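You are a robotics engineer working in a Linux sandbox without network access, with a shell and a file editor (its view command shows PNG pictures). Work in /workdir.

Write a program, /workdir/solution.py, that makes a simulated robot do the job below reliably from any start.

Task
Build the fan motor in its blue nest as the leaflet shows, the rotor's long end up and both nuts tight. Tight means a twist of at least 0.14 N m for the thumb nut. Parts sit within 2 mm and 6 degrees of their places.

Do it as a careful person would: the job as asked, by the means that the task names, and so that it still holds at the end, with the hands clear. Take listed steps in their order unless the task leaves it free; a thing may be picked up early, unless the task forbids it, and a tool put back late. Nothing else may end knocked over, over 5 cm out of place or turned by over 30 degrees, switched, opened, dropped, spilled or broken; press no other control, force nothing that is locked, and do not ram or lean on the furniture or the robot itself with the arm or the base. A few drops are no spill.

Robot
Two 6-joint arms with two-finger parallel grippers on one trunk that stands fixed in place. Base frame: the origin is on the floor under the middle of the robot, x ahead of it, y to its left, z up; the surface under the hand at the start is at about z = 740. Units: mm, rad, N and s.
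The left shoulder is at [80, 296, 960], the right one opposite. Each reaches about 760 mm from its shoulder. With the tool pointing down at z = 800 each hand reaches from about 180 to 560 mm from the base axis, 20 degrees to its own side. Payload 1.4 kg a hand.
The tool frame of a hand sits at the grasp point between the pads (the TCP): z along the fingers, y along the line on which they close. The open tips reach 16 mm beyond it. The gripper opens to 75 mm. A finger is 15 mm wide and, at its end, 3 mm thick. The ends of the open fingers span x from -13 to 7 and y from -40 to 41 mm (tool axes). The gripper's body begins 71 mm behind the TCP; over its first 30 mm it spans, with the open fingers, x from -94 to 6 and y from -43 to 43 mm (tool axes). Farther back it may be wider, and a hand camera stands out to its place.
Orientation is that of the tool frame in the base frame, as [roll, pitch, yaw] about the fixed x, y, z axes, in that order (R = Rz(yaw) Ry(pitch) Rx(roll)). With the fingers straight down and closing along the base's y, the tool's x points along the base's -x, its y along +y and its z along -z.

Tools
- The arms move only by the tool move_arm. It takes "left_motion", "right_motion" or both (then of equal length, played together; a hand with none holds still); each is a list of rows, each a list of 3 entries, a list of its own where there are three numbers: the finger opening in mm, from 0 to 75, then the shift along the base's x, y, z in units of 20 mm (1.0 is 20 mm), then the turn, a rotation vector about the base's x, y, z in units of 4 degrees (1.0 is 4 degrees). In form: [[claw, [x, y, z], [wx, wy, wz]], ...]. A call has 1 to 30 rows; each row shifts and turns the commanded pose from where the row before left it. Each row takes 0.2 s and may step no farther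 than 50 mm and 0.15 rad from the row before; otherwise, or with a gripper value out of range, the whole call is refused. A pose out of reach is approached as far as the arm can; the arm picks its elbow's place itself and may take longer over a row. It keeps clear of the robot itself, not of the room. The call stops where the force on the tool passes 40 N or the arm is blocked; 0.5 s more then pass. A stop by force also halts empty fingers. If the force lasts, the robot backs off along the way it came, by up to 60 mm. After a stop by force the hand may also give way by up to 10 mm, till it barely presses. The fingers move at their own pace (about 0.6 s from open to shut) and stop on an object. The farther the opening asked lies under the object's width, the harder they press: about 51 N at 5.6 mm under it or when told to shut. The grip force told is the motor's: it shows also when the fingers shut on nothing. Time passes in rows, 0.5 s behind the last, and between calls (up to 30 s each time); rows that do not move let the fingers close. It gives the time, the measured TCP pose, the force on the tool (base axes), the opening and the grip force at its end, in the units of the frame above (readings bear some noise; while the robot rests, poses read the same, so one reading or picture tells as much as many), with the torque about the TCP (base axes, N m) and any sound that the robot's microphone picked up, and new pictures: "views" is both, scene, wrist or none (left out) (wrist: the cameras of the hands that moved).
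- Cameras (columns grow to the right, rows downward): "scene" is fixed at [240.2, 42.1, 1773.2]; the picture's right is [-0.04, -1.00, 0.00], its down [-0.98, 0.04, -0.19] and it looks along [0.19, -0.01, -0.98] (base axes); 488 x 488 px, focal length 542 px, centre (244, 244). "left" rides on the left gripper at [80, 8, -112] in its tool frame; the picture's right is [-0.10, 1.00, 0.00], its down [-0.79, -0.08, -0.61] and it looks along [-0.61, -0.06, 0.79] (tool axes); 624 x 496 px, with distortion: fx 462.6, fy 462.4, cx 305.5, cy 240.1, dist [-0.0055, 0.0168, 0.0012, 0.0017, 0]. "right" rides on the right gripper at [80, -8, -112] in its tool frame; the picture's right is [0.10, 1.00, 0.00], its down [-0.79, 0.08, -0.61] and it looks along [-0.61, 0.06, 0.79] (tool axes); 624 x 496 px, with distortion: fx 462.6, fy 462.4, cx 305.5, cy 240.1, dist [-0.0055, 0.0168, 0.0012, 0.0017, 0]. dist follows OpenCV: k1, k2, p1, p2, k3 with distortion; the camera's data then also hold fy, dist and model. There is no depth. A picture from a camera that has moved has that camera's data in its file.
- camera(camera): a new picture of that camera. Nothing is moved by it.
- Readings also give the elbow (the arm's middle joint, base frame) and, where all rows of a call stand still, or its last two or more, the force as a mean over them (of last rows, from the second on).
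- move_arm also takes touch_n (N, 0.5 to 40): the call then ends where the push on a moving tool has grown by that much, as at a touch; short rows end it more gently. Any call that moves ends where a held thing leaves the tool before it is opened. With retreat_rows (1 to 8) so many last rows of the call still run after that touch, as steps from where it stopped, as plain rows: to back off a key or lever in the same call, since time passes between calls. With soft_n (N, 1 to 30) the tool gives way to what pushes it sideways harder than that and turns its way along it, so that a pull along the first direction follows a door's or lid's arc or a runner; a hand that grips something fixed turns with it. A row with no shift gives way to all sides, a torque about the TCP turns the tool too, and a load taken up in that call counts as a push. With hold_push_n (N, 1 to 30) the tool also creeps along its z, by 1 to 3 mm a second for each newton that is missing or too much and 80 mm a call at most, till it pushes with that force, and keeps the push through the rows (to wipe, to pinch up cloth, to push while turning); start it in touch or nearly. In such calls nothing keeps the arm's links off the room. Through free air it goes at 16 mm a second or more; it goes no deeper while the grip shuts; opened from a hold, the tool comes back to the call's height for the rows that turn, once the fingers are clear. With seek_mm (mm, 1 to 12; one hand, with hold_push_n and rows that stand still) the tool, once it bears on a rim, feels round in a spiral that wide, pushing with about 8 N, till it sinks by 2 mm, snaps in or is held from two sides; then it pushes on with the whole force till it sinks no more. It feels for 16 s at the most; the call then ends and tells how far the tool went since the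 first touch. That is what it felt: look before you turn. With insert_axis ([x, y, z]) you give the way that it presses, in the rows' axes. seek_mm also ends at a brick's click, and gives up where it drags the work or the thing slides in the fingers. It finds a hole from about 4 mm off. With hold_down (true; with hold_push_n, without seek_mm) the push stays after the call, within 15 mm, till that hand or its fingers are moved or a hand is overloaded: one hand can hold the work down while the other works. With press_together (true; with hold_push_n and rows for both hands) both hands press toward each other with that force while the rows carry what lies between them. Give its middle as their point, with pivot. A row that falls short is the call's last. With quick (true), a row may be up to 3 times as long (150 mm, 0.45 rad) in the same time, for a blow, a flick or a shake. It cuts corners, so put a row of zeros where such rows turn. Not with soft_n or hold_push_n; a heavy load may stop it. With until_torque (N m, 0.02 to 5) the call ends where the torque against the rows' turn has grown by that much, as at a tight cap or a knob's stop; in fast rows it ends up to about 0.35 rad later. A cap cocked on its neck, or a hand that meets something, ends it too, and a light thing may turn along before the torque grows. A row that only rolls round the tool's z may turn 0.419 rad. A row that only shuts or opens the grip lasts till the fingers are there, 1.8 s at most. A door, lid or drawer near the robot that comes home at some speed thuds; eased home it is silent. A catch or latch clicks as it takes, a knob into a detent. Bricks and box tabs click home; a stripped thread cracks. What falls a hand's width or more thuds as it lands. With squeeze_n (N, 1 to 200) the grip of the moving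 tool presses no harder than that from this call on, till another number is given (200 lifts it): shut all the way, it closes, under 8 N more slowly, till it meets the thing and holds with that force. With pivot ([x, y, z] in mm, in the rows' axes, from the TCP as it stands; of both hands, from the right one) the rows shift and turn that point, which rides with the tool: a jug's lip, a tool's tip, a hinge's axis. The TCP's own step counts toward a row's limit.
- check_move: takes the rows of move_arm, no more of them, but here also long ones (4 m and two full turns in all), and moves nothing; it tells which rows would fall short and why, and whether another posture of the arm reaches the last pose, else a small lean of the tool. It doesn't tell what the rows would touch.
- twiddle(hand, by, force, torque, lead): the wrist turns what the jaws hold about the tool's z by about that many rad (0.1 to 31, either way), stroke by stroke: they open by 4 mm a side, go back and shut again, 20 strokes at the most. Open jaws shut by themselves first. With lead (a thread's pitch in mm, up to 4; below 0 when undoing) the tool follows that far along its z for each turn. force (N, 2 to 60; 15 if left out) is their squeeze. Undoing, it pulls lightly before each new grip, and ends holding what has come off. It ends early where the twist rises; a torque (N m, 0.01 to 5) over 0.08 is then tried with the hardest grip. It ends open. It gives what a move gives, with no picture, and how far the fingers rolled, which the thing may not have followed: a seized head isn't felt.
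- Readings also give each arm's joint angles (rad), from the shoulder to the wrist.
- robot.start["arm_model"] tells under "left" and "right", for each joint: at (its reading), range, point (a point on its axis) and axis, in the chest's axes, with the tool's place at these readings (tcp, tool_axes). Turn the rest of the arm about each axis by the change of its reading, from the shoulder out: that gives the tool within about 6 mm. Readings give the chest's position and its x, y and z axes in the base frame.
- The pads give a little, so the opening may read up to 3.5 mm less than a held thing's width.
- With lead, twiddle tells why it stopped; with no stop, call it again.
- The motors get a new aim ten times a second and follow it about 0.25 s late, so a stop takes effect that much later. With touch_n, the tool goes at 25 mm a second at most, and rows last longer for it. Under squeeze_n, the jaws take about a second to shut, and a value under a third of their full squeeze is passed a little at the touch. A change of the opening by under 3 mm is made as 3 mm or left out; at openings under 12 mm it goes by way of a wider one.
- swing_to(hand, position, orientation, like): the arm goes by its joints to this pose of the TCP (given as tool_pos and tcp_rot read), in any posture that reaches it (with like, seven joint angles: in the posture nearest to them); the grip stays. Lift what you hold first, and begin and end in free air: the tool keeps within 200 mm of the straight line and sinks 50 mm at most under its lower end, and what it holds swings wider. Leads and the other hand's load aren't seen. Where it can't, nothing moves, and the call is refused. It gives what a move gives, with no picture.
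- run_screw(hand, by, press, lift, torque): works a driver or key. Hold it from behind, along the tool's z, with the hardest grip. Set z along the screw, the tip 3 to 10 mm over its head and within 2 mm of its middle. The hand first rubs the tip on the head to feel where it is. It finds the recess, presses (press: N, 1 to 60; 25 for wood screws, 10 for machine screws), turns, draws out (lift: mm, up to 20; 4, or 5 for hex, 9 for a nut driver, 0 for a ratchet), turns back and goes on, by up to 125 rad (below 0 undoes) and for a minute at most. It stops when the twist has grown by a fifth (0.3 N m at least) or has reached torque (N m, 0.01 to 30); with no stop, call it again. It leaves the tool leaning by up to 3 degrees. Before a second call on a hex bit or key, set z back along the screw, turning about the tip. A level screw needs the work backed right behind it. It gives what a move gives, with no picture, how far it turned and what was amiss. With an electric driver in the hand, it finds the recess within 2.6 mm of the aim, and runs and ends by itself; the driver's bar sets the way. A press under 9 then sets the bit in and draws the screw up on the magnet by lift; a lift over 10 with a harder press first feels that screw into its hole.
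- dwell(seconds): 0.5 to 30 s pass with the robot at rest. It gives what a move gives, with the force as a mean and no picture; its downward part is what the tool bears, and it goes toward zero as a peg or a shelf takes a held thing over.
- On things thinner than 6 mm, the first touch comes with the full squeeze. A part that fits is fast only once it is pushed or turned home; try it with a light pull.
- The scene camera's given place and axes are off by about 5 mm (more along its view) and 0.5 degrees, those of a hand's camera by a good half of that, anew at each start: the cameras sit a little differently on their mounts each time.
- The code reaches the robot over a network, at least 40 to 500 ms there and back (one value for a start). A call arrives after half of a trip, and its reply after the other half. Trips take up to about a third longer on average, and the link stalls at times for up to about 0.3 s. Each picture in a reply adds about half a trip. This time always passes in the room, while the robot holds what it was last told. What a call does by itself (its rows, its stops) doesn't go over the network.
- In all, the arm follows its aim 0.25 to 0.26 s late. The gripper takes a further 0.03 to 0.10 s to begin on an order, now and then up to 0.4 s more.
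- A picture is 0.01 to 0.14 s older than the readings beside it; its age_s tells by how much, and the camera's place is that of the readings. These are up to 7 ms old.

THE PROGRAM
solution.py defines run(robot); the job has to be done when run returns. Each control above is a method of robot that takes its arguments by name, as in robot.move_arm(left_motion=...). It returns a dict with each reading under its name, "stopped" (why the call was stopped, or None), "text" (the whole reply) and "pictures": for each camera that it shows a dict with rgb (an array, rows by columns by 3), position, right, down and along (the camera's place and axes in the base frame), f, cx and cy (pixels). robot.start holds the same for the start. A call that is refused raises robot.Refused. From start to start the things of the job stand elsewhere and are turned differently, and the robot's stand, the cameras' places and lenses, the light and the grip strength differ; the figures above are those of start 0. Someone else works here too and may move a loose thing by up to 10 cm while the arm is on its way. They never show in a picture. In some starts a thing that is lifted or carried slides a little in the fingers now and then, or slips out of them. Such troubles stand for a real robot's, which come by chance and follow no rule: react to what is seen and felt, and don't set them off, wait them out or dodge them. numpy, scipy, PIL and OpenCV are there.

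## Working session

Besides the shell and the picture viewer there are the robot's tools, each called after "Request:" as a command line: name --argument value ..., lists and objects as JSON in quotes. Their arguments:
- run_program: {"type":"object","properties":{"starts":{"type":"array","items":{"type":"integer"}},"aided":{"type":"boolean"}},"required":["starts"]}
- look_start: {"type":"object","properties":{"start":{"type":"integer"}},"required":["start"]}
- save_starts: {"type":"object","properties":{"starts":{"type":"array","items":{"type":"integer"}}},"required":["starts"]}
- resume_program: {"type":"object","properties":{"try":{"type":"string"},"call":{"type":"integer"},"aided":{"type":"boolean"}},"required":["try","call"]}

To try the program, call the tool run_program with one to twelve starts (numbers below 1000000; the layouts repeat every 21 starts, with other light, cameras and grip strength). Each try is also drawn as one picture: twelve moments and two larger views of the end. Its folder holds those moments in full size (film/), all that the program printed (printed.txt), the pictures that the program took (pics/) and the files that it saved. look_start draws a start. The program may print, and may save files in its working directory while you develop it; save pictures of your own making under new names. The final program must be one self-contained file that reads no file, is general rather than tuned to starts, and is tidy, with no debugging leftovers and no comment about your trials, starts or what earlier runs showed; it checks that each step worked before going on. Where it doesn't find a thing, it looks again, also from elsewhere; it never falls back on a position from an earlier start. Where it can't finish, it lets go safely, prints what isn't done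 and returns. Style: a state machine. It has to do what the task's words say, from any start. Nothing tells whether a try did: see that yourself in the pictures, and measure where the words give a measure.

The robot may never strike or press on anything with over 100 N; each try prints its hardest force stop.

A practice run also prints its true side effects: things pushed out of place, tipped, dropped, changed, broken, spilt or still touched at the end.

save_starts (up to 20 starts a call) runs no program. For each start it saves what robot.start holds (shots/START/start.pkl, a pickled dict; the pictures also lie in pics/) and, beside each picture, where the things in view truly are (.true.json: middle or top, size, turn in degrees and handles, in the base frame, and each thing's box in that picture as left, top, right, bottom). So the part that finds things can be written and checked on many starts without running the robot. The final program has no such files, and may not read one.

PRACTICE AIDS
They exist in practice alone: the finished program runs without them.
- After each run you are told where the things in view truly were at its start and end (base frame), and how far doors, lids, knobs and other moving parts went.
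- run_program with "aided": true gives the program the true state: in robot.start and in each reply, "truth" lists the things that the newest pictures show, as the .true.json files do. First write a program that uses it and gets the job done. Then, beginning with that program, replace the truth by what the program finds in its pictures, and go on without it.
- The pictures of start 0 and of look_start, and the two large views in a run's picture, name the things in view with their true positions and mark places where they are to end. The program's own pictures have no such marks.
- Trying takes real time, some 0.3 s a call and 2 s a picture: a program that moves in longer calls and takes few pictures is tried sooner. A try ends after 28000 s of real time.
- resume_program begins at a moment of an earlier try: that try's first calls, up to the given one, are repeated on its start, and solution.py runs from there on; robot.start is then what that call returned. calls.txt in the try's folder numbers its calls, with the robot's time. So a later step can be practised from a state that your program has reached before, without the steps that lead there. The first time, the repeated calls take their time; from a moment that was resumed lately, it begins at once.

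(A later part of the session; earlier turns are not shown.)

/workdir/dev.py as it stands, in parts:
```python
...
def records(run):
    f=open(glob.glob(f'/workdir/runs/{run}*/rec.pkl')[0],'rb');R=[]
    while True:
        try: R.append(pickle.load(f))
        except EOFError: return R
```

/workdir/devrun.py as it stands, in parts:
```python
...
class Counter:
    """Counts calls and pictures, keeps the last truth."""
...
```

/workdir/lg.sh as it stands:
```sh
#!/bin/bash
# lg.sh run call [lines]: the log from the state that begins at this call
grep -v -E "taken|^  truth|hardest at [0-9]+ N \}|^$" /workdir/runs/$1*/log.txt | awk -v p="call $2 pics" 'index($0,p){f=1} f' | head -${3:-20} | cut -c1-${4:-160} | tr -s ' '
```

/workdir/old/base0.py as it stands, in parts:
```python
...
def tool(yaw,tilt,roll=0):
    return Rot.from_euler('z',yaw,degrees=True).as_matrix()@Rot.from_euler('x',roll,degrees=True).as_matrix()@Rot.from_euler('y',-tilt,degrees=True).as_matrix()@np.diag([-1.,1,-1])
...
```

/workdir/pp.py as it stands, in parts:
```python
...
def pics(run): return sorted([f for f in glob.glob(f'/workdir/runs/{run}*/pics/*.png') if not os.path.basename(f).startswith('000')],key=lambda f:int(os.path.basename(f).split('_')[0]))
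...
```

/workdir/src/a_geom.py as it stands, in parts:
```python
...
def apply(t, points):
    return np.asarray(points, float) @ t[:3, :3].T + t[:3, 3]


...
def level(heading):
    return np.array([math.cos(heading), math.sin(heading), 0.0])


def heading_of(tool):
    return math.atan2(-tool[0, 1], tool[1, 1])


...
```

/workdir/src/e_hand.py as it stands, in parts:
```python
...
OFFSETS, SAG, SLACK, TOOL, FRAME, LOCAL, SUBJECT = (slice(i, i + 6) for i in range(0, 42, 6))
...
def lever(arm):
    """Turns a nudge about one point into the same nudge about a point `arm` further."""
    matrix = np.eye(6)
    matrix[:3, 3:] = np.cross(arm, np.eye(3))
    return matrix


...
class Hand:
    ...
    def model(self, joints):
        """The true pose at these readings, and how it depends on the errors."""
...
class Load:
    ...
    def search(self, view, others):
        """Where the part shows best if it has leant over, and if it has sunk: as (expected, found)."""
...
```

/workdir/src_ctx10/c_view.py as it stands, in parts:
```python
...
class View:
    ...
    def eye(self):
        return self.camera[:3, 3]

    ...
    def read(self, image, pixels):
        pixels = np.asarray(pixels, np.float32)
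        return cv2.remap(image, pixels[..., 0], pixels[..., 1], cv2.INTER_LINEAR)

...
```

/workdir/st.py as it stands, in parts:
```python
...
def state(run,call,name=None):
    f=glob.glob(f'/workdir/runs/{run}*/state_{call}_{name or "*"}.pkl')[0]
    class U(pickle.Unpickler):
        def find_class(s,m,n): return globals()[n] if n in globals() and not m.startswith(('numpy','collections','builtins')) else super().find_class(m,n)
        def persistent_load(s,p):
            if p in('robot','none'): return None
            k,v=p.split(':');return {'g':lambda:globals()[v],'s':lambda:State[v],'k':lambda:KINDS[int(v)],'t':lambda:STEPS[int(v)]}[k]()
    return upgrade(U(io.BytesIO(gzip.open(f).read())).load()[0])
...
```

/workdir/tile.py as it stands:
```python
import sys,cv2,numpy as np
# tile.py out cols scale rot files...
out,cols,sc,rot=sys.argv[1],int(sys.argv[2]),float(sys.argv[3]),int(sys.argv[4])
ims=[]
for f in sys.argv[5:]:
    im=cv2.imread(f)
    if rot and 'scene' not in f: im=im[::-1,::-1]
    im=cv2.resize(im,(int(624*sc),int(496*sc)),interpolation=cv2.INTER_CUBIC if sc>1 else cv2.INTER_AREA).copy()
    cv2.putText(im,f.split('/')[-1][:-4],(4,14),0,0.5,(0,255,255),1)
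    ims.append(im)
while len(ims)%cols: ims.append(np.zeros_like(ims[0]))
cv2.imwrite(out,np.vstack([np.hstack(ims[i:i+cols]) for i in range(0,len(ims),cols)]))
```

Request:
run_program --starts '[147,148,149,150,151,152,153,154,155,156,157,158]'

```text
start 147: the program ran to its end; ended at 1346 s after 602 calls; force stops 0; side effects: none; picture: runs/074_start147/film.png
truly, at the start (base frame, mm): ball bearing middle [375.0, 290.0, 743.0], turned 59.0 degrees; ball bearing middle [471.0, 242.0, 743.0], turned 153.0 degrees; wound stator middle [564.0, 305.0, 758.0], turned -24.0 degrees; rotor middle [667.0, 159.0, 786.0], turned -28.0 degrees; front motor bracket middle [454.0, -231.0, 752.0], turned 71.0 degrees; thumb nut middle [640.0, 85.0, 746.0], turned -143.0 degrees; thumb nut middle [513.0, -36.0, 746.0], turned 20.0 degrees; rear motor bracket middle [535.0, 90.0, 783.0], turned -90.0 degrees
truly, at the end (base frame, mm): wound stator middle [535.0, 90.0, 780.0], turned 0.0 degrees; rotor middle [535.0, 91.0, 796.0], turned -36.0 degrees; front motor bracket middle [535.0, 90.0, 802.0], turned 179.0 degrees; thumb nut middle [512.0, 114.0, 816.0], turned -174.0 degrees; thumb nut middle [558.0, 66.0, 816.0], turned 9.0 degrees
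The motor is built and both nuts are tight.

start 148: the program ran to its end; ended at 1230 s after 598 calls; force stops 0; side effects: none; picture: runs/074_start148/film.png
truly, at the start (base frame, mm): ball bearing middle [447.0, 117.0, 743.0], turned 10.0 degrees; ball bearing middle [554.0, 414.0, 743.0], turned 34.0 degrees; wound stator middle [650.0, 172.0, 758.0], turned -180.0 degrees; rotor middle [419.0, 237.0, 786.0], turned -60.0 degrees; front motor bracket middle [553.0, -96.0, 752.0], turned 109.0 degrees; thumb nut middle [331.0, 111.0, 746.0], turned -154.0 degrees; thumb nut middle [543.0, -180.0, 746.0], turned -48.0 degrees; rear motor bracket middle [535.0, 190.0, 783.0], turned -90.0 degrees
truly, at the end (base frame, mm): wound stator middle [535.0, 189.0, 780.0], turned 179.0 degrees; rotor middle [535.0, 190.0, 796.0], turned -71.0 degrees; front motor bracket middle [535.0, 190.0, 802.0], turned 179.0 degrees; thumb nut middle [558.0, 166.0, 816.0], turned 174.0 degrees; thumb nut middle [512.0, 214.0, 816.0], turned -23.0 degrees; rear motor bracket middle [535.0, 190.0, 783.0], turned -91.0 degrees
The motor is built and both nuts are tight.

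start 149: the program ran to its end; ended at 858 s after 420 calls; force stops 0; side effects: none; picture: runs/074_start149/film.png
truly, at the start (base frame, mm): ball bearing middle [653.0, -1.0, 743.0], turned -92.0 degrees; ball bearing middle [451.0, 244.0, 743.0], turned 97.0 degrees; wound stator middle [550.0, 179.0, 758.0], turned 141.0 degrees; rotor middle [651.0, 152.0, 786.0], turned 0.0 degrees; front motor bracket middle [400.0, -45.0, 752.0], turned 44.0 degrees; thumb nut middle [461.0, 170.0, 746.0], turned -140.0 degrees; thumb nut middle [542.0, -231.0, 746.0], turned 5.0 degrees; rear motor bracket middle [535.0, 40.0, 783.0], turned -90.0 degrees
truly, at the end (base frame, mm): 
Not done: front bracket, first nut, second nut. Last trouble: no front bracket is to be seen on the bench.

start 150: the program ran to its end; ended at 1359 s after 626 calls; force stops 0; side effects: none; picture: runs/074_start150/film.png
truly, at the start (base frame, mm): ball bearing middle [472.0, 294.0, 743.0], turned -137.0 degrees; ball bearing middle [496.0, -4.0, 743.0], turned 70.0 degrees; wound stator middle [631.0, 168.0, 758.0], turned -161.0 degrees; rotor middle [515.0, -62.0, 786.0], turned -133.0 degrees; front motor bracket middle [390.0, -64.0, 752.0], turned 76.0 degrees; thumb nut middle [582.0, 289.0, 746.0], turned -27.0 degrees; thumb nut middle [424.0, 184.0, 746.0], turned -149.0 degrees; rear motor bracket middle [535.0, 140.0, 783.0], turned -90.0 degrees
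truly, at the end (base frame, mm): wound stator middle [534.0, 140.0, 780.0], turned 179.0 degrees; rotor middle [535.0, 140.0, 796.0], turned -113.0 degrees; front motor bracket middle [535.0, 140.0, 802.0], turned 89.0 degrees; thumb nut middle [558.0, 116.0, 816.0], turned -88.0 degrees; thumb nut middle [512.0, 164.0, 816.0], turned 166.0 degrees; rear motor bracket middle [535.0, 140.0, 783.0], turned -91.0 degrees
The motor is built and both nuts are tight.

start 151: the program ran to its end; ended at 1369 s after 676 calls; force stops 0; side effects: none; picture: runs/074_start151/film.png
truly, at the start (base frame, mm): ball bearing middle [394.0, -120.0, 743.0], turned -128.0 degrees; ball bearing middle [458.0, 155.0, 743.0], turned -105.0 degrees; wound stator middle [564.0, 141.0, 758.0], turned 31.0 degrees; rotor middle [668.0, 31.0, 786.0], turned 56.0 degrees; front motor bracket middle [362.0, -219.0, 752.0], turned 57.0 degrees; thumb nut middle [449.0, -50.0, 746.0], turned -62.0 degrees; thumb nut middle [336.0, -56.0, 746.0], turned -129.0 degrees; rear motor bracket middle [535.0, -10.0, 783.0], turned -90.0 degrees
truly, at the end (base frame, mm): wound stator middle [535.0, -10.0, 780.0], turned 90.0 degrees; rotor middle [535.0, -10.0, 796.0], turned 56.0 degrees; front motor bracket middle [534.0, -10.0, 802.0], turned -1.0 degrees; thumb nut middle [512.0, 14.0, 816.0], turned -91.0 degrees; thumb nut middle [558.0, -34.0, 816.0], turned -173.0 degrees; rear motor bracket middle [535.0, -10.0, 783.0], turned -91.0 degrees
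The motor is built and both nuts are tight.

start 152: the program ran to its end; ended at 1130 s after 605 calls; force stops 0; side effects: none; picture: runs/074_start152/film.png
truly, at the start (base frame, mm): ball bearing middle [431.0, -84.0, 743.0], turned 134.0 degrees; ball bearing middle [648.0, 218.0, 743.0], turned 31.0 degrees; wound stator middle [393.0, 3.0, 758.0], turned -178.0 degrees; rotor middle [619.0, 61.0, 786.0], turned 45.0 degrees; front motor bracket middle [424.0, -304.0, 752.0], turned -109.0 degrees; thumb nut middle [655.0, -30.0, 746.0], turned -157.0 degrees; thumb nut middle [518.0, -383.0, 746.0], turned 24.0 degrees
truly, at the end (base frame, mm): wound stator middle [535.0, -10.0, 780.0], turned 179.0 degrees; rotor middle [535.0, -10.0, 796.0], turned 37.0 degrees; front motor bracket middle [535.0, -10.0, 802.0], turned -91.0 degrees; thumb nut middle [669.0, -21.0, 748.0], turned 117.0 degrees; thumb nut middle [558.0, -34.0, 816.0], turned 11.0 degrees; rear motor bracket middle [535.0, -10.0, 783.0], turned -91.0 degrees
Not done: second nut. Last trouble: the thumb nut is no longer where it was.

start 153: the program ran to its end; ended at 1576 s after 778 calls; force stops 0; side effects: none; picture: runs/074_start153/film.png
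truly, at the start (base frame, mm): ball bearing middle [424.0, -34.0, 743.0], turned -44.0 degrees; ball bearing middle [519.0, 102.0, 743.0], turned 67.0 degrees; wound stator middle [565.0, 215.0, 758.0], turned -113.0 degrees; rotor middle [461.0, 23.0, 786.0], turned -97.0 degrees; front motor bracket middle [548.0, -287.0, 752.0], turned -144.0 degrees; thumb nut middle [431.0, 91.0, 746.0], turned -148.0 degrees; thumb nut middle [600.0, 130.0, 746.0], turned 106.0 degrees; rear motor bracket middle [585.0, -10.0, 783.0], turned -90.0 degrees
truly, at the end (base frame, mm): wound stator middle [586.0, -10.0, 780.0], turned -91.0 degrees; rotor middle [585.0, -10.0, 796.0], turned -105.0 degrees; front motor bracket middle [585.0, -10.0, 802.0], turned 179.0 degrees; thumb nut middle [608.0, -34.0, 816.0], turned 142.0 degrees; thumb nut middle [562.0, 14.0, 816.0], turned 47.0 degrees; rear motor bracket middle [585.0, -10.0, 783.0], turned -91.0 degrees
The motor is built and both nuts are tight.

start 154: the program ran to its end; ended at 1422 s after 632 calls; force stops 0; side effects: none; picture: runs/074_start154/film.png
truly, at the start (base frame, mm): ball bearing middle [628.0, -36.0, 743.0], turned 79.0 degrees; ball bearing middle [508.0, 285.0, 743.0], turned 90.0 degrees; wound stator middle [552.0, 144.0, 758.0], turned 84.0 degrees; rotor middle [653.0, -165.0, 786.0], turned -140.0 degrees; front motor bracket middle [458.0, -261.0, 752.0], turned 138.0 degrees; thumb nut middle [485.0, 122.0, 746.0], turned -124.0 degrees; thumb nut middle [435.0, -109.0, 746.0], turned 109.0 degrees; rear motor bracket middle [535.0, -10.0, 783.0], turned -90.0 degrees
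truly, at the end (base frame, mm): wound stator middle [535.0, -10.0, 780.0], turned 90.0 degrees; rotor middle [535.0, -10.0, 796.0], turned -124.0 degrees; front motor bracket middle [535.0, -10.0, 802.0], turned 89.0 degrees; thumb nut middle [512.0, 14.0, 816.0], turned -175.0 degrees; thumb nut middle [558.0, -34.0, 816.0], turned 55.0 degrees; rear motor bracket middle [535.0, -10.0, 783.0], turned -91.0 degrees
The motor is built and both nuts are tight.

start 155: the program ran to its end; ended at 1259 s after 626 calls; force stops 0; side effects: none; picture: runs/074_start155/film.png
truly, at the start (base frame, mm): ball bearing middle [688.0, 43.0, 743.0], turned -108.0 degrees; ball bearing middle [368.0, 77.0, 743.0], turned 169.0 degrees; wound stator middle [531.0, 164.0, 758.0], turned 123.0 degrees; rotor middle [414.0, 21.0, 786.0], turned 66.0 degrees; front motor bracket middle [426.0, -86.0, 752.0], turned -178.0 degrees; thumb nut middle [465.0, 79.0, 746.0], turned 5.0 degrees; thumb nut middle [368.0, -227.0, 746.0], turned -146.0 degrees; rear motor bracket middle [535.0, -10.0, 783.0], turned -90.0 degrees
truly, at the end (base frame, mm): wound stator middle [535.0, -10.0, 780.0], turned 180.0 degrees; rotor middle [535.0, -10.0, 796.0], turned 48.0 degrees; front motor bracket middle [534.0, -10.0, 802.0], turned 179.0 degrees; thumb nut middle [558.0, -34.0, 816.0], turned -35.0 degrees; thumb nut middle [512.0, 14.0, 816.0], turned -166.0 degrees; rear motor bracket middle [535.0, -10.0, 783.0], turned -91.0 degrees
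The motor is built and both nuts are tight.

start 156: the program ran to its end; ended at 1270 s after 611 calls; force stops 0; side effects: none; picture: runs/074_start156/film.png
truly, at the start (base frame, mm): ball bearing middle [436.0, 452.0, 743.0], turned 1.0 degrees; ball bearing middle [483.0, 100.0, 743.0], turned 41.0 degrees; wound stator middle [662.0, 44.0, 758.0], turned 40.0 degrees; rotor middle [470.0, 44.0, 786.0], turned -138.0 degrees; front motor bracket middle [371.0, 148.0, 752.0], turned -74.0 degrees; thumb nut middle [579.0, 288.0, 746.0], turned -91.0 degrees; thumb nut middle [662.0, -103.0, 746.0], turned 128.0 degrees; rear motor bracket middle [535.0, 190.0, 783.0], turned -90.0 degrees
truly, at the end (base frame, mm): wound stator middle [535.0, 190.0, 780.0], turned 88.0 degrees; rotor middle [535.0, 190.0, 796.0], turned -118.0 degrees; front motor bracket middle [535.0, 189.0, 802.0], turned -91.0 degrees; thumb nut middle [558.0, 166.0, 816.0], turned -155.0 degrees; thumb nut middle [512.0, 213.0, 816.0], turned 158.0 degrees; rear motor bracket middle [535.0, 190.0, 783.0], turned -91.0 degrees
The motor is built and both nuts are tight.

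start 157: the program ran to its end; ended at 1137 s after 537 calls; force stops 0; side effects: none; picture: runs/074_start157/film.png
truly, at the start (base frame, mm): ball bearing middle [447.0, 14.0, 743.0], turned -66.0 degrees; ball bearing middle [522.0, 347.0, 743.0], turned 114.0 degrees; wound stator middle [660.0, 298.0, 758.0], turned 90.0 degrees; rotor middle [377.0, 37.0, 786.0], turned -85.0 degrees; front motor bracket middle [386.0, 133.0, 752.0], turned 27.0 degrees; thumb nut middle [391.0, 314.0, 746.0], turned 116.0 degrees; thumb nut middle [504.0, -53.0, 746.0], turned 100.0 degrees; rear motor bracket middle [535.0, 190.0, 783.0], turned -90.0 degrees
truly, at the end (base frame, mm): wound stator middle [535.0, 190.0, 780.0], turned 89.0 degrees; rotor middle [535.0, 190.0, 796.0], turned -62.0 degrees; front motor bracket middle [535.0, 190.0, 802.0], turned 89.0 degrees; thumb nut middle [558.0, 166.0, 816.0], turned 46.0 degrees; thumb nut middle [512.0, 214.0, 816.0], turned 87.0 degrees; rear motor bracket middle [535.0, 190.0, 783.0], turned -91.0 degrees
The motor is built and both nuts are tight.

start 158: the program ran to its end; ended at 1420 s after 700 calls; force stops 0; side effects: none; picture: runs/074_start158/film.png
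truly, at the start (base frame, mm): ball bearing middle [439.0, 90.0, 743.0], turned -29.0 degrees; ball bearing middle [390.0, 182.0, 743.0], turned 96.0 degrees; wound stator middle [481.0, 213.0, 758.0], turned 102.0 degrees; rotor middle [433.0, 13.0, 786.0], turned -5.0 degrees; front motor bracket middle [620.0, -196.0, 752.0], turned 105.0 degrees; thumb nut middle [654.0, -73.0, 746.0], turned 161.0 degrees; thumb nut middle [550.0, -296.0, 746.0], turned -51.0 degrees
truly, at the end (base frame, mm): wound stator middle [535.0, 40.0, 780.0], turned 90.0 degrees; rotor middle [535.0, 40.0, 796.0], turned 6.0 degrees; front motor bracket middle [534.0, 40.0, 802.0], turned 89.0 degrees; thumb nut middle [512.0, 64.0, 816.0], turned 156.0 degrees; thumb nut middle [558.0, 16.0, 816.0], turned -62.0 degrees
The motor is built and both nuts are tight.
```

```bash
cd /workdir; python sm.py 074 | cut -c1-1100
```

```text
074_start147: | rotor pick@96+15 | front bracket set_@166+10 | first nut run_@235+121 tigh@356+86 | second nut run_@468+65 tigh@533+66 || FINISH t 1342.5 real 2701
074_start148: | lower bearing regr@34+20 | upper bearing inse@130+25 | front bracket set_@174+10 | first nut run_@235+98 tigh@333+89 | second nut set_@438+9 run_@471+68 tigh@539+56 || FINISH t 1227.0 real 2527
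074_start149: | lower bearing regr@41+18 | stator pick@77+1<<the stator is no longer where it was>> reco@78+1 | rotor inse@122+1{ 123 stopped in row 5 (left hand): the held thing left the tool; the c}<<stopped in row 5 (left hand): the held thing left the tool; >> reco@123+2 | front bracket inse@204+1{ 205 heard: thud | stopped in row 7 (left hand): the held thing left t}<<stopped in row 7 (left hand): the held thing left the tool; >> reco@205+2 surv@208+21<<no front bracket is to be seen on the bench>> reco@229+2 surv@232+20<<no front bracket is to be seen on the bench>> reco@252+2 surv@255+21<<no front bracket is to be seen on the bench>> reco@276+2 surv@279+20<<no front bracket is to be seen on the bench>> reco@299+2 surv@302+21<<no front bracket is to be seen on the bench>> reco@323+2 surv@326+20<<no front bracket is to be seen on the bench>> reco@346+2 surv@349+21<<no front bracket is to be seen on the bench>> reco@370+2 surv@373+20<<no front bracket is to be seen on the bench>> reco@393+2 surv@396+21<<no front bracket is to be seen on the bench>> give@417+0 || GIVE_UP t 855.1 r
074_start150: | lower bearing inse@28+9~0/-3 regr@37+21 | upper bearing inse@139+25 pres@170+10 | first nut run_@236+113 tigh@349+125 | second nut run_@498+63 tigh@561+62 || FINISH t 1355.2 real 2611
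074_start151: | lower bearing regr@35+28 pres@65+7<<something holds the left hand up>> reco@72+2 pres@76+16 | rotor pick@126+1<<the rotor is no longer where it was>> reco@127+1 inse@142+18~2/-2 | first nut run_@243+139 tigh@382+134 | second nut run_@541+64 tigh@605+68 || FINISH t 1365.4 real 2921
074_start152: | upper bearing inse@131+23 | first nut run_@216+134 tigh@350+146 | second nut pick@504+7<<the fingers missed the thumb nut>> reco@511+2 pick@521+1<<the thumb nut is no longer where it was>> reco@522+1 pick@531+1<<the thumb nut is no longer where it was>> reco@532+1 pick@541+1<<the thumb nut is no longer where it was>> reco@542+1 pick@551+1<<the thumb nut is no longer where it was>> reco@552+1 pick@561+1<<the thumb nut is no longer where it was>> reco@562+1 pick@571+1<<the thumb nut is no longer where it was>> reco@572+1 pick@581+1<<the thumb nut is no longer where it was>> reco@582+1 pick@591+1<<the thumb nut is no longer where it was>> reco@592+1 pick@601+1<<the thumb nut is no longer where it was>> give@602+0 || GIVE_UP t 1123.0 real 2026
074_start153: | first nut pick@173+12 inse@185+25 run_@214+151 tigh@365+185 | second nut inse@566+26 run_@596+86 tigh@682+93 || FINISH t 1571.7 real 3628
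074_start154: | stator inse@72+8~6/4 | upper bearing pick@120+16~2/-1 | first nut run_@202+128 tigh@330+133 | second nut run_@488+71 tigh@559+70 || FINISH t 1417.8 real 2931
074_start155: | upper bearing set_@123+10 | first nut run_@216+133 tigh@349+128 | second nut run_@504+60 tigh@564+59 || FINISH t 1255.0 real 2801
074_start156: | lower bearing regr@37+22 | stator pick@77+9~3/4 set_@86+10 | upper bearing inse@167+15 | front bracket pick@194+1<<the front bracket is no longer where it was>> reco@195+1 | first nut run_@248+91 tigh@339+94 | second nut set_@452+10 run_@483+67 tigh@550+58 || FINISH t 1266.9 real 2502
074_start157: | upper bearing inse@127+20 | first nut run_@207+94 tigh@301+85 | second nut run_@411+69 tigh@480+54 || FINISH t 1134.0 real 2387
074_start158: | lower bearing regr@34+31 | stator inse@90+7~6/1 | upper bearing inse@147+23 | first nut inse@220+6~1/7 run_@230+132 tigh@362+136 | second nut pick@506+29 inse@535+34 run_@573+67 tigh@640+57 || FINISH t 1415.8 real 3113
```

View /workdir/runs/074_start149/film.png

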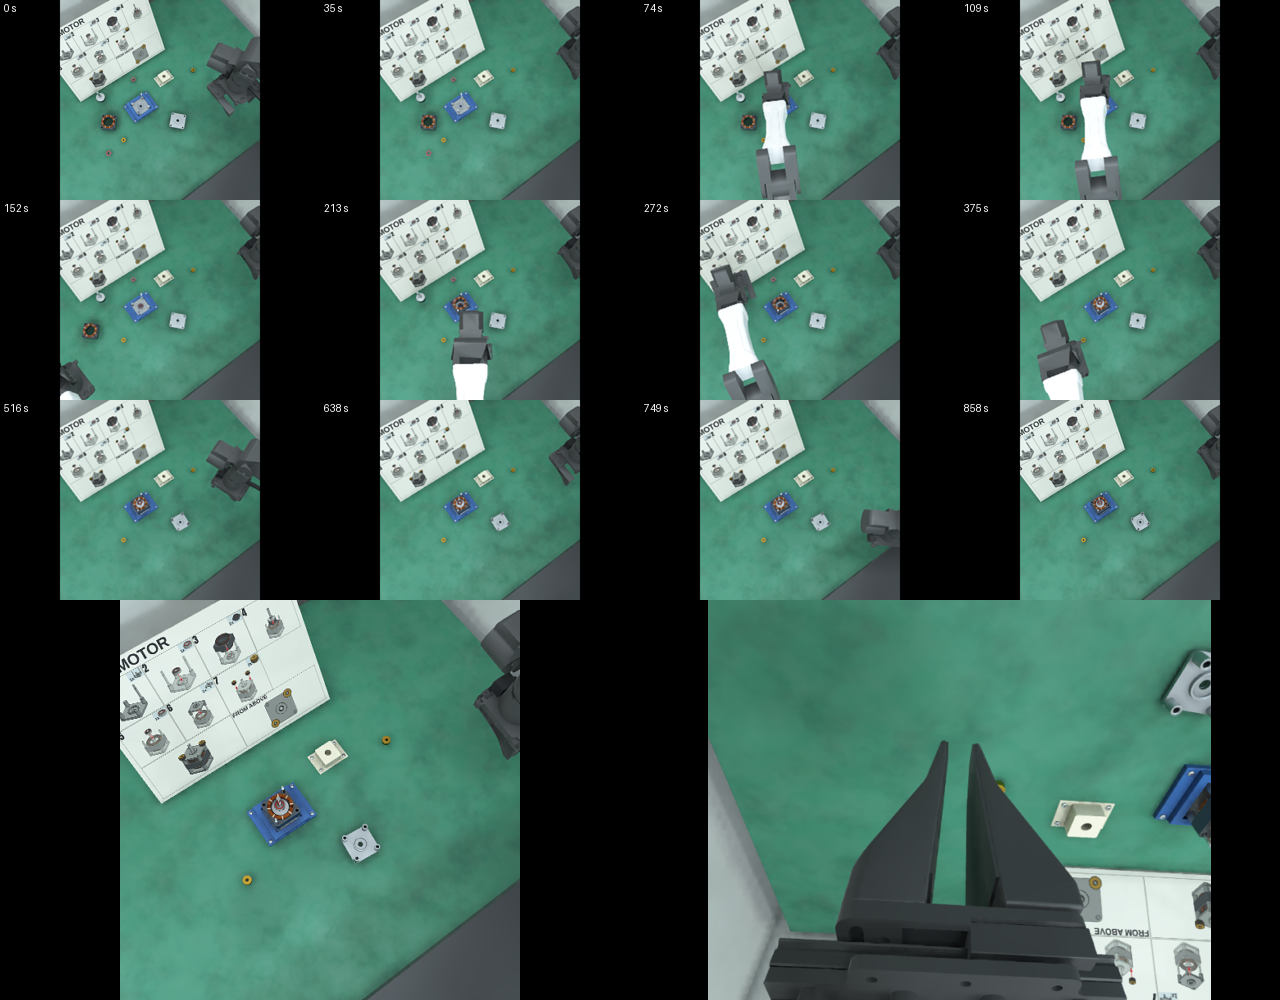

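```bash
cd /workdir && ./lg.sh 074_start152 498 24 190; grep -l "left the tool\|not in the fingers" runs/0[5-7]*/log.txt | while read f; do awk -v f=$f '/^== /{st=$0} /^TROUBLE/ && /left the tool|not in the fingers/{print substr(f,6,13), substr(st,4,36), substr($0,9,50); w=1} /^  chart/ && w{print "      ", substr($0,1,170); w=0} /^== NEXT_STEP/{w=0}' $f; done | grep -A1 "bracket call" | cut -c1-170
```

```text
== NEXT_STEP first nut call 498 pics 195 t 896.6 real 1836
== SURVEY second nut call 498 pics 195 t 896.6 real 1836
 chart [('thumb nut', 647.0, -27.0)]
 plan right 29.4 [646.69 -26.53 740.01] [42. 22.5 34.17] None
== PICK second nut call 504 pics 200 t 909.0 real 1847
 see 0.92 [-2.3 -0.03 0.3 0.03 -0.05 -0. ] miss [-15.2 -9.57 49.11 0.37 -0.49 -0.24]
(!) see 0.93 [ 0.42 -3.08 0.54 0.13 -0.48 -0.04] miss [-3.44 -3. 14.88 0.05 -0.03 -0.17]
 see 0.93 [ 0.42 -0.99 -0.1 0.32 -0.15 0.16] miss [-1.06 1.01 2.06 0.3 0.2 0.14]
 see 0.81 [ 0.11 -0.08 0.5 0.02 -0.11 0.01] miss [-0.17 0.48 0.39 -0.56 -0.38 0.05]
 closed 0.0 [17.15 -0.27 23.47]
TROUBLE PICK the fingers missed the thumb nut
== RECOVER second nut call 511 pics 204 t 920.4 real 1856
== CHECK second nut call 513 pics 204 t 922.2 real 1857
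[0.96/76][0.83/553] on stack 0.11 111 [-0.03 0.27 73.43 0.59 -1.5 -0. ]
== SURVEY second nut call 515 pics 205 t 926.8 real 1860
 chart [('thumb nut', 663.0, -25.0)]
 plan right 47.0 [663.41 -25.24 740. ] [46. 22.5 34.13] None
== PICK second nut call 521 pics 210 t 939.2 real 1871
 see 0.5 [ 2.1 7.04 0.36 0.03 -0.01 0. ] miss [-18.19 -7.04 46.49 0.28 -0.03 -0.2 ]
TROUBLE PICK the thumb nut is no longer where it was
== RECOVER second nut call 522 pics 211 t 944.0 real 1874
== CHECK second nut call 523 pics 211 t 944.8 real 1875
[0.98/173][0.83/613] on stack 0.12 108 [ 0.02 0.26 69.71 1.21 0.02 0. ]
== SURVEY second nut call 525 pics 212 t 948.6 real 1878
050_start93/l INSERT front bracket call 272 pics 1 INSERT stopped in row 6 (left hand): the held thin
         chart [('front bracket', 392.0, 156.0), ('thumb nut', 579.0, 292.0), ('thumb nut', 642.0, -102.0)]
057_start102/ PICK front bracket call 113 pics 78  PICK stopped in row 5 (right hand): the held thing
         chart [('stator', 407.0, 334.0), ('thumb nut', 513.0, 192.0), ('rotor', 422.0, -30.0), ('front bracket', 551.0, -168.0), ('thumb nut', 518.0, -247.0)]
--
058_start120/ PICK front bracket call 167 pics 109 PICK stopped in row 5 (left hand): the held thing 
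         chart [('front bracket', 375.0, -166.0), ('thumb nut', 473.0, -64.0), ('thumb nut', 617.0, 47.0)]
--
071_start139/ INSERT front bracket call 262 pics 1 INSERT stopped in row 5 (right hand): the held thi
         chart [('front bracket', 404.0, -38.0), ('thumb nut', 417.0, -197.0), ('thumb nut', 355.0, 6.0)]
--
074_start149/ INSERT front bracket call 204 pics 1 INSERT stopped in row 7 (left hand): the held thin
         chart [('thumb nut', 539.0, -226.0), ('thumb nut', 460.0, 176.0)]
```

```bash
cd /workdir && cat pp.py; grep -n "^== " runs/074_start152/log.txt | grep -E "call (49[0-9]|50[0-9]|51[0-9]|52[0-9]) "
```

```text
import sys,glob,os
# pp.py run first last [cols scale] : tiles the pictures first+1..last in the log's count
def pics(run): return sorted([f for f in glob.glob(f'/workdir/runs/{run}*/pics/*.png') if not os.path.basename(f).startswith('000')],key=lambda f:int(os.path.basename(f).split('_')[0]))
if __name__=='__main__':
    a=sys.argv;P=pics(a[1])[int(a[2]):int(a[3])]
    os.system(f'python /workdir/tile.py /workdir/tmp/a.png {a[4] if len(a)>4 else 3} {a[5] if len(a)>5 else 0.9} 1 '+' '.join(P))
363:== CHECK first nut call 496 pics 194 t 892.6 real 1832
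366:== NEXT_STEP first nut call 498 pics 195 t 896.6 real 1836
368:== SURVEY second nut call 498 pics 195 t 896.6 real 1836
372:== PICK second nut call 504 pics 200 t 909.0 real 1847
382:== RECOVER second nut call 511 pics 204 t 920.4 real 1856
384:== CHECK second nut call 513 pics 204 t 922.2 real 1857
387:== SURVEY second nut call 515 pics 205 t 926.8 real 1860
391:== PICK second nut call 521 pics 210 t 939.2 real 1871
396:== RECOVER second nut call 522 pics 211 t 944.0 real 1874
398:== CHECK second nut call 523 pics 211 t 944.8 real 1875
401:== SURVEY second nut call 525 pics 212 t 948.6 real 1878
```

```bash
cd /workdir && python - <<'EOF'
from pp import pics
import os
P=pics('074_start152')
os.system('python tile.py tmp/a.png 2 1.3 1 '+' '.join([P[203],P[210]]))
EOF
cat > t14.py <<'EOF'
import sys,glob,re,collections
# picks of small parts: tilt, opening, slid
rows=[]
for f in sorted(sum((glob.glob(f'/workdir/runs/{a}*/log.txt') for a in sys.argv[2:]),[])):
    T=open(f).read()
    for m in re.finditer(r'plan \w+ \S+ \[[^]]*\] \[\s*(\S+)[^\n]*\n\n== PICK ([^\n]*?) call (\d+)(.*?)\n== ',T,re.S):
        if sys.argv[1] not in m[2]: continue
        c=re.search(r'closed (\S+) \[([^]]*)\]',m[4])
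        if not c: continue
        a=re.search(r' at \[([^]]*)\]',m[4]);h=list(map(float,c[2].split()));s=re.search(r'slid \[([^]]*)\]',m[4])
        d=[round(x-y,1) for x,y in zip(map(float,a[1].split()),h)] if a else None
        rows.append((float(m[1]),f.split('/')[-2],m[3],c[1],h,d,s and s[1]))
print(collections.Counter(r[0] for r in rows))
for r in sorted(rows,key=lambda r:r[:3]):
    if r[0]>=38 or r[5] is None or r[6]: print(*r)
EOF
python t14.py nut 05 06 07
```

```text
Counter({18.0: 27, 34.0: 24, 26.0: 20, 30.0: 19, 22.0: 11, 38.0: 8, 42.0: 5})
30.0 073_start134 208 15.5 [7.8, -0.81, 21.11] [2.0, 0.7, 4.0]  1.99 -0.12  4.    0.03 -1.19 -0.02
34.0 070_start126 473 15.6 [8.34, 1.12, 22.04] [-1.3, -0.9, -1.1] -1.32  0.27 -1.15 -0.09 -0.1   0.05
38.0 050_start110 466 16.8 [10.27, -0.1, 20.39] [-0.2, 0.0, 0.0] None
38.0 050_start93 545 15.6 [5.99, 0.21, 21.11] [-0.3, -0.3, -0.1] None
38.0 058_start114 460 15.6 [8.03, 0.59, 21.8] [-0.2, -0.7, 0.0] None
38.0 058_start116 487 16.5 [6.56, -0.3, 20.39] [0.0, -0.1, 0.1]  0.02 -0.37  0.07  0.02  0.58 -0.01
38.0 071_start135 456 15.6 [7.81, 0.52, 21.03] [-0.2, -0.6, -0.0] None
38.0 071_start137 561 16.6 [8.4, -0.01, 20.4] [-0.2, -0.1, -0.0] None
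38.0 074_start156 441 15.8 [7.13, -0.26, 20.17] [0.0, 0.1, 0.2] None
38.0 074_start158 506 16.4 [7.57, -0.43, 20.38] [-0.1, 0.0, -0.3] -0.05 -0.38 -0.26  0.03  1.77  0.  
42.0 053_start99 492 16.5 [5.97, -0.38, 18.5] [-0.8, 0.1, -0.3] -0.77 -0.27 -0.3   0.07 -0.8  -0.07
42.0 058_start120 497 16.6 [7.05, 0.13, 20.0] [-0.4, -0.2, -0.2] -0.41 -0.09 -0.19  0.03  0.17 -0.03
42.0 070_start131 511 16.7 [7.4, -0.12, 20.67] [-0.4, 0.0, -0.1] None
42.0 071_start141 469 15.4 [9.18, -0.33, 21.21] [-0.7, -0.3, -1.5] -0.67 -0.6  -1.47  0.01  3.57 -0.  
42.0 074_start152 504 0.0 [17.15, -0.27, 23.47] None None
```

View /workdir/tmp/a.png

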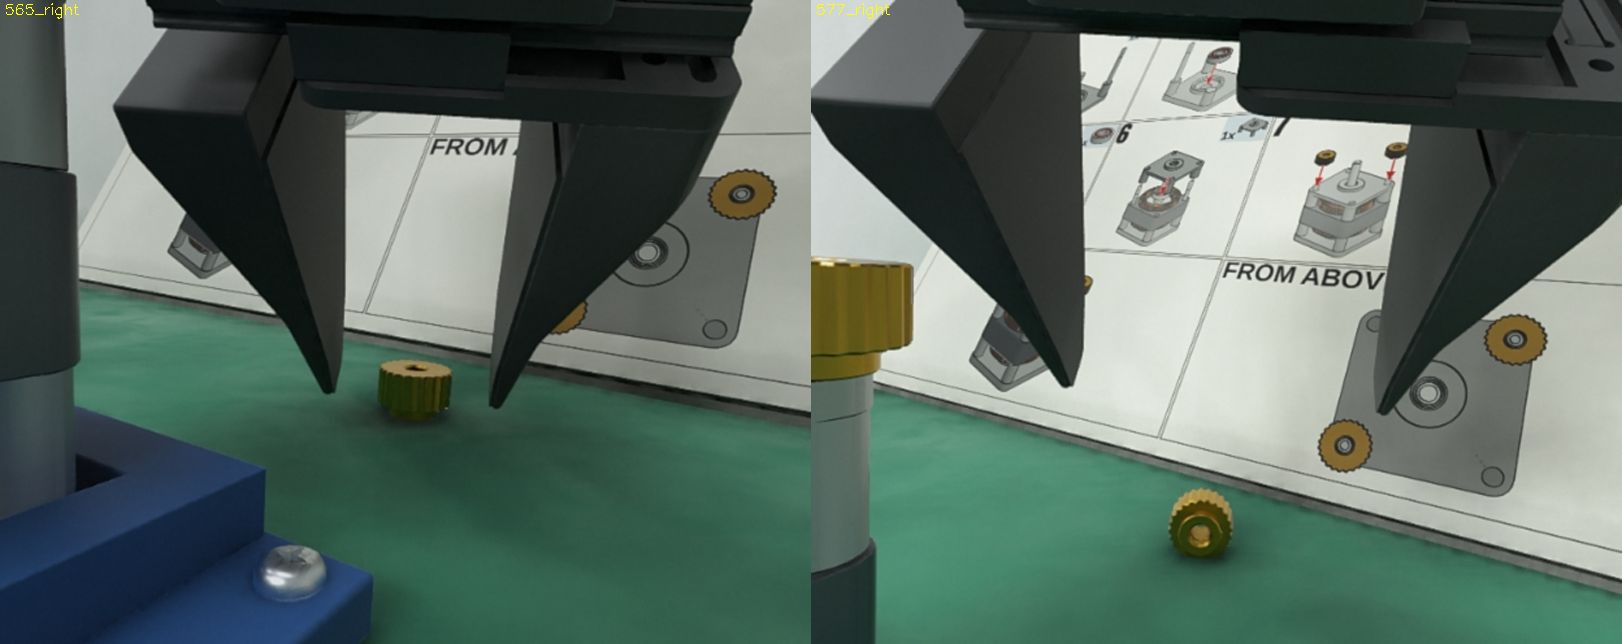

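```bash
cd /workdir && python - <<'EOF'
from st import *
R=[r for r in records('074_start152') if r['what']=='move' and 504<r['n']<=512]
for r in R:
    print(r['n'],apply(r['tool'],[6.5,0,16.4]),r['opening'],r['force'],r['time'],(r['joints']-r['aim'])*1e3)
job=state('074_start152',511,'RECOVER');print(job.hand.subject[:3,3], np.sqrt(np.diag(job.hand.doubt)[36:39]))
h=job.hand;tool,sl=h.model(h.joints);sl=-lever(h.subject[:3,3]-tool[:3,3])@sl;sl[:,SUBJECT]=np.eye(6);print(np.sqrt(np.diag(sl@h.doubt@sl.T))[:3])
EOF
cat > t15.py <<'EOF'
from st import *
import re
# hand's movement during the closing on small parts
for f in sorted(sum((glob.glob(f'/workdir/runs/{a}*/log.txt') for a in sys.argv[2:]),[])):
    run=f.split('/')[-2];T=open(f).read();R=None
    for m in re.finditer(r'plan \w+ \S+ \[[^]]*\] \[\s*(\S+)[^\n]*\n\n== PICK ([^\n]*?) call (\d+)(.*?)\n== \w+ [^\n]*? call (\d+)',T,re.S):
        c=re.search(r'closed (\S+) \[([^]]*)\]',m[4])
        if sys.argv[1] not in m[2] or not c or float(m[1])<30: continue
        R=R or [r for r in records(run) if r['what']=='move']
        i=[i for i,r in enumerate(R) if int(m[3])<r['n']<=int(m[5]) and r['options'].get('squeeze_n')][0]
        d=apply(R[i]['tool'],[6.5,0,16.4])-apply(R[i-1]['tool'],[6.5,0,16.4]);hd=heading_of(R[i]['tool'])
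        a=re.search(r' at \[([^]]*)\]',m[4])
        print(m[1],run,m[3],c[1],'fwd %.1f side %.1f up %.1f'%(d@level(hd),d@level(hd+math.pi/2),d[2]),a and a[1])
EOF
python t15.py nut 07 | sort -n | awk '{printf "%s\n",$0}' | cut -c1-100; python t15.py bearing 07 | sort -n
```

```text
505 [629.79 -36.79 793.68] 75.0 [1.8, -0.5, 2.0] 913.6 [ -9.17 -17.24  -2.77   2.43  -0.94  -6.91]
506 [639.07 -30.36 759.4 ] 38.0 [-7.3, -3.9, 1.2] 915.3 [ -6.27 -26.6   35.73 -15.61 -10.65  -4.59]
507 [641.24 -26.37 746.57] 38.0 [-7.7, -2.5, 1.6] 916.9 [  0.08 -16.74  23.55   0.76  -3.23   5.18]
508 [641.48 -27.92 742.75] 38.0 [2.2, 0.9, 0.2] 918.2 [ -0.24 -16.68   8.53  -4.06  -8.48   4.79]
509 [642.27 -27.19 744.91] 38.0 [-5.8, -1.9, 0.3] 919.1 [ -1.44  -3.64  26.13 -16.57  -6.75   5.69]
511 [646.91 -25.22 752.44] 0.0 [-5.2, -3.1, 1.8] 920.4 [-0.57 -4.66  1.78 -5.28 -6.5   5.53]
512 [647.08 -25.25 752.84] 0.0 [-12.5, -5.6, 1.9] 921.2 [-3.84 -2.85 12.05 -6.19 -5.14 -0.8 ]
[644.29 -26.75 740.02] [0.94 0.8  0.1 ]
[0.54 0.32 0.25]
30. 070_start122 205 15.5 fwd 0.7 side 0.1 up 0.1  7.45  0.16 20.96
30. 070_start123 212 15.8 fwd 1.7 side 0.1 up 0.7  7.06  0.17 20.59
30. 070_start130 202 16.6 fwd 0.2 side -0.1 up 0.4  7.68 -0.21 21.45
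30. 070_start131 209 16.0 fwd -0.2 side 0.1 up -0.3  7.93 -0.15 21.24
30. 070_start133 190 15.8 fwd -0.2 side 0.2 up -0.7  6.87 -0.2  20.59
30. 071_start139 300 16.5 fwd -1.2 side -0.2 up 0.1  5.95 -0.13 21.39
30. 071_start143 201 15.6 fwd -0.4 side -0.4 up -0.9  5.99  0.14 20.68
30. 071_start144 267 15.7 fwd 0.3 side -0.3 up 0.9  7.58  0.24 22.13
30. 073_start134 208 15.5 fwd 0.4 side 0.6 up 0.2  9.79 -0.12 25.11
30. 074_start151 225 16.5 fwd 1.3 side 0.0 up 0.5  7.57 -0.26 21.1 
30. 074_start152 193 15.6 fwd -0.1 side 0.2 up -0.2  6.54 -0.11 21.68
30. 074_start154 186 15.6 fwd -0.1 side 0.0 up -0.1  7.07 -0.13 21.05
30. 074_start155 197 16.6 fwd 1.4 side 0.2 up 1.4  8.55 -0.19 22.18
34. 070_start122 481 16.6 fwd 0.2 side 0.6 up 0.0  8.11 -0.22 21.83
34. 070_start126 473 15.6 fwd 0.1 side -0.1 up 2.0  7.02  0.27 20.89
34. 070_start128 197 15.6 fwd 0.1 side -0.2 up -0.0  6.73  0.27 21.41
34. 070_start128 566 16.8 fwd 0.1 side -0.0 up -0.1  7.6  -0.11 21.91
34. 070_start132 180 15.8 fwd -0.4 side 0.1 up -1.9  6.86 -0.2  20.1 
34. 070_start132 545 15.8 fwd -0.1 side 0.2 up -0.0  8.3   0.16 21.11
34. 071_start137 187 16.3 fwd 0.0 side 0.2 up 0.5  8.45 -0.16 21.7 
34. 071_start140 195 16.2 fwd -0.1 side 0.2 up -0.8  6.84 -0.05 20.37
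34. 071_start140 554 16.2 fwd -0.1 side 0.0 up -0.5  6.46 -0.15 20.74
34. 071_start142 202 16.7 fwd -0.2 side -0.2 up -0.5  7.25  0.24 20.74
34. 071_start143 491 16.8 fwd 0.1 side 0.1 up -0.2  7.83 -0.12 21.34
34. 071_start145 209 15.6 fwd -0.5 side 0.4 up -1.4  6.81  0.16 20.57
34. 074_start147 450 15.6 fwd 0.1 side -0.1 up -0.4  7.01  0.14 21.03
34. 074_start153 173 15.9 fwd -0.3 side 0.4 up -1.1  6.07 -0.15 20.77
34. 074_start153 558 15.7 fwd -0.0 side 0.2 up -0.3  6.97  0.14 21.22
34. 074_start158 211 16.7 fwd -0.0 side -0.0 up -0.3  5.92 -0.19 21.2 
38. 071_start135 456 15.6 fwd -0.2 side 0.0 up -0.3  7.56 -0.05 20.99
38. 071_start137 561 16.6 fwd 0.6 side 0.0 up 0.1  8.18 -0.1  20.39
38. 074_start156 441 15.8 fwd -0.5 side 0.1 up -0.8  7.15 -0.15 20.35
38. 074_start158 506 16.4 fwd 0.6 side 0.3 up 0.1  7.52 -0.38 20.12
42. 070_start131 511 16.7 fwd 0.1 side 0.0 up -0.1  6.96 -0.09 20.59
42. 071_start141 469 15.4 fwd 0.4 side 0.1 up 0.4  8.52 -0.6  19.74
42. 074_start152 504 0.0 fwd 5.0 side 0.0 up 7.5 None
30. 070_start123 131 20.7 fwd -0.1 side 0.1 up -0.1  5.63  0.01 19.6 
30. 070_start130 129 20.6 fwd 1.9 side 0.1 up -0.1  7.82  0.07 18.39
30. 070_start131 20 20.7 fwd -0.0 side 0.8 up -0.1  5.44 -0.03 19.56
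30. 071_start134 20 20.5 fwd 0.0 side 0.3 up 0.1  5.66 -0.09 20.05
30. 071_start139 217 20.2 fwd -0.6 side -0.1 up 0.0  4.33  0.01 19.77
30. 071_start144 184 20.8 fwd 1.0 side 0.0 up 0.5  7.2   0.04 19.36
30. 074_start152 20 20.7 fwd 0.1 side 0.3 up -0.4  7.55  0.09 18.8 
30. 074_start155 20 20.6 fwd -0.3 side -0.0 up 0.1  7.   -0.01 18.67
34. 070_start121 138 20.7 fwd 1.0 side 0.1 up 1.0  7.12  0.21 20.09
34. 070_start131 139 20.7 fwd 0.0 side -0.2 up -0.3  5.26  0.01 19.82
34. 070_start132 125 20.5 fwd -0.1 side -0.1 up -0.1  5.59 -0.01 20.04
34. 070_start132 20 20.8 fwd 0.8 side -0.1 up 0.8  6.36  0.06 19.32
34. 070_start133 137 20.8 fwd -0.0 side 0.1 up -0.0  5.22 -0.06 19.4 
34. 071_start140 120 20.5 fwd -0.0 side -0.1 up 0.2  5.9   0.01 19.43
34. 071_start140 20 20.5 fwd -0.1 side 0.1 up -0.1  6.04  0.02 19.48
34. 071_start142 129 20.7 fwd 2.2 side -1.0 up -0.7  7.43  0.12 19.05
34. 074_start152 120 20.5 fwd -0.4 side 0.0 up -0.2  6.09  0.13 18.28
34. 074_start153 118 20.5 fwd 1.1 side 0.0 up 1.1  8.59  0.01 18.27
34. 074_start153 20 20.7 fwd 0.1 side 0.1 up 0.2  8.01  0.11 19.31
34. 074_start154 120 20.1 fwd 2.3 side -0.0 up 1.8  9.52 -0.13 18.32
42. 070_start128 133 20.8 fwd 0.6 side 0.3 up 1.1  7.03  0.08 19.05
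46. 074_start149 164 20.6 fwd -0.2 side -0.1 up -0.9  8.42  0.01 17.13
50. 071_start134 125 0.0 fwd 0.5 side -0.8 up 0.7 None
50. 073_start134 125 20.9 fwd 0.0 side -0.1 up -0.2  9.29 -0.02 17.69
50. 074_start155 116 20.6 fwd 1.2 side 0.2 up 0.6 10.68  0.06 17.05
```

```bash
cd /workdir && cat > t16.py <<'EOF'
import sys,glob,re,collections
n=0
for f in sorted(sum((glob.glob(f'/workdir/runs/{a}*/log.txt') for a in sys.argv[1:]),[])):
    T=open(f).read()
    if '== FIND_NEST' not in T[:50] or 'PICK stator' not in T: continue
    n+=1
    for m in re.finditer(r'== (\w+) ([^\n]*?) call (\d+)[^=]*?TROUBLE \w+ ([^\n]*(?:left the tool|not in the fingers|has slid|sit well)[^\n]*)',T):
        name=m[2].replace('lower ','').replace('upper ','').replace('first','thumb').replace('second','thumb')
        before=re.findall(r'chart (\[.*\])',T[:m.start()])[-1];after=re.search(r'chart (\[.*\])',T[m.end():])
        pick=lambda s:[p for p in eval(s) if name in p[0]]
        print(f.split('/')[-2],m[1],m[3],m[4][:22],pick(before),'->',after and pick(after[1]),'END' if '== FINISH' in T else 'FAIL')
print(n,'runs')
EOF
python t16.py 05 06 07 | tr -d "'" | sed 's/\.0//g' | cut -c1-170; cat mc.py; cat x9.py
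```

```text
050_start110 PICK 56 the stator is not in t [(stator, 405, 8)] -> [(stator, 399, 3)] END
050_start93 PICK 105 the stator does not si [(stator, 645, 43)] -> [(stator, 440, -81)] END
050_start93 INSERT 138 stopped in row 4 (left [(stator, 440, -81)] -> [(stator, 432, -74)] END
050_start93 INSERT 272 stopped in row 6 (left [(front bracket, 364, 160)] -> [(front bracket, 392, 156)] END
057_start102 PICK 113 stopped in row 5 (righ [(front bracket, 553, -170)] -> [(front bracket, 551, -168)] FAIL
058_start114 CHECK 51 stopped in row 3 (left [(bearing, 443, 475), (bearing, 474, 118)] -> [(bearing, 474, 117)] END
058_start115 CHECK 46 stopped in row 3 (left [(bearing, 451, 9), (bearing, 520, 350)] -> [(bearing, 520, 348)] FAIL
058_start115 INSERT 100 stopped in row 6 (left [(rotor, 383, 37)] -> None FAIL
058_start120 PICK 167 stopped in row 5 (left [(front bracket, 379, -170)] -> [(front bracket, 375, -166)] END
070_start132 CHECK 51 stopped in row 4 (left [(bearing, 418, -27), (bearing, 518, 109)] -> [(bearing, 417, -24)] END
071_start139 INSERT 101 stopped in row 5 (righ [(rotor, 418, -255)] -> [(fallen rotor, 497, -206)] END
071_start139 INSERT 147 stopped in row 5 (righ [(rotor, 501, -299)] -> [(fallen rotor, 550, -206)] END
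071_start139 INSERT 262 stopped in row 5 (righ [(front bracket, 413, -42)] -> [(front bracket, 404, -38)] END
071_start144 PICK 106 the rotor does not sit [(rotor, 418, -19)] -> [(fallen rotor, 447, -14)] END
074_start149 INSERT 122 stopped in row 5 (left [(rotor, 647, 161)] -> [(rotor, 643, 156)] FAIL
074_start149 INSERT 204 stopped in row 7 (left [(front bracket, 399, -40)] -> [] FAIL
53 runs
from st import *
import re,multiprocessing as mp
def one(a):
    run,c,name=a;job=state(run,c,'PICK');site=job.site;part=job.plan.part;p0=part.place.copy();rng=np.random.default_rng(c);out=[]
    while len(out)<25:
        part.place=shifted(p0,level(rng.uniform(0,6.3))*rng.uniform(55,100)*(len(out)>0));f=part.foot
        if out and (f[0]>690 or site.clearance((f+UP*5)[None],part)+4<part.kind.radius+5): 
            if rng.random()<0.002: break
            continue
        best=(np.inf,)
        for h in job.hands:
            for t in TILTS:
                cost,hd=site.taking(h,part,t)
                if hd is not None:
                    g=part.kind.grasp(f,hd,t);best=min(best,(cost+tilt_cost(t),min(site.gaps(g,part.kind.claw,part)),t/DEG,h.name))
        out.append((run,name,f[:2].round(),*best))
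    return out
if __name__=='__main__':
    A=[]
    for f in sorted(glob.glob('runs/058*/log.txt')+glob.glob('runs/070*/log.txt')):
        L=open(f).read()
        for name in sys.argv[1:]:
            m=re.search(r'== PICK %s call (\d+)'%name,L)
            if m: A.append((f.split('/')[1],int(m[1]),name))
    with mp.Pool(2) as p: R=p.map(one,A)
    for name in sys.argv[1:]:
        X=[x for r in R for x in r[1:] if x[1]==name];g=np.array([x[4] if len(x)>4 else -99 for x in X])
        print(name,len(X),'none',(g==-99).mean().round(3),'<-2',(g<-2).mean().round(3),'<2',(g<2).mean().round(3))
        print('  unmoved',[(r[0][0][-3:],round(r[0][3]),round(r[0][4])) for r in R if r[0][1]==name and r[0][3]>25])
        print('  bad',[(x[0][-3:],*map(int,x[2])) for x,y in zip(X,g) if y<-2][:40])
# topples the rotor, to practise standing it up
import random
def _T(self,w):
    r=self.robot.camera(camera=self.hand.name)
    print(w,*[(*map(int,t['centre'][:2]),t.get('tilt')) for t in r.get('truth') or [] if t['name']=='rotor'],end=' ')
def _insert(self):
    hand=self.hand;self.cycles=getattr(self,'cycles',0)+1
    if self.cycles>2: _lg(self,40);return State.END
    for k in range(20):
        try: hand.go(nudged(hand.place,np.r_[0,0,-16,level(random.uniform(0,6.3))*10*DEG]),pace=6,free=False);break
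        except Trouble: pass
    _lg(self,40);self.counts.clear();self.site.mishaps.clear();print('\n@%d tip'%self.robot.n,end=' ')
    return State.SURVEY
Job.insert=_insert
_sd=Job.set_down
Job.set_down=lambda self:_sd(self) if self.plan.part.kind is FALLEN else _insert(self)
_init=Job.__init__
def init(self,robot):
    _init(self,robot);self.steps=list(STEPS[2:])+[STEPS[1]]
Job.__init__=init
_lg=Job.let_go
def _let(self,rise):
    _T(self,'b');_lg(self,rise);_T(self,'a')
Job.let_go=_let
_rc=Job.recover
def _rec_(self):
    print('<<%d %s>>'%(self.robot.n,self.trouble[:50]),end=' ');return _rc(self)
Job.recover=_rec_
TROUBLES=3
```

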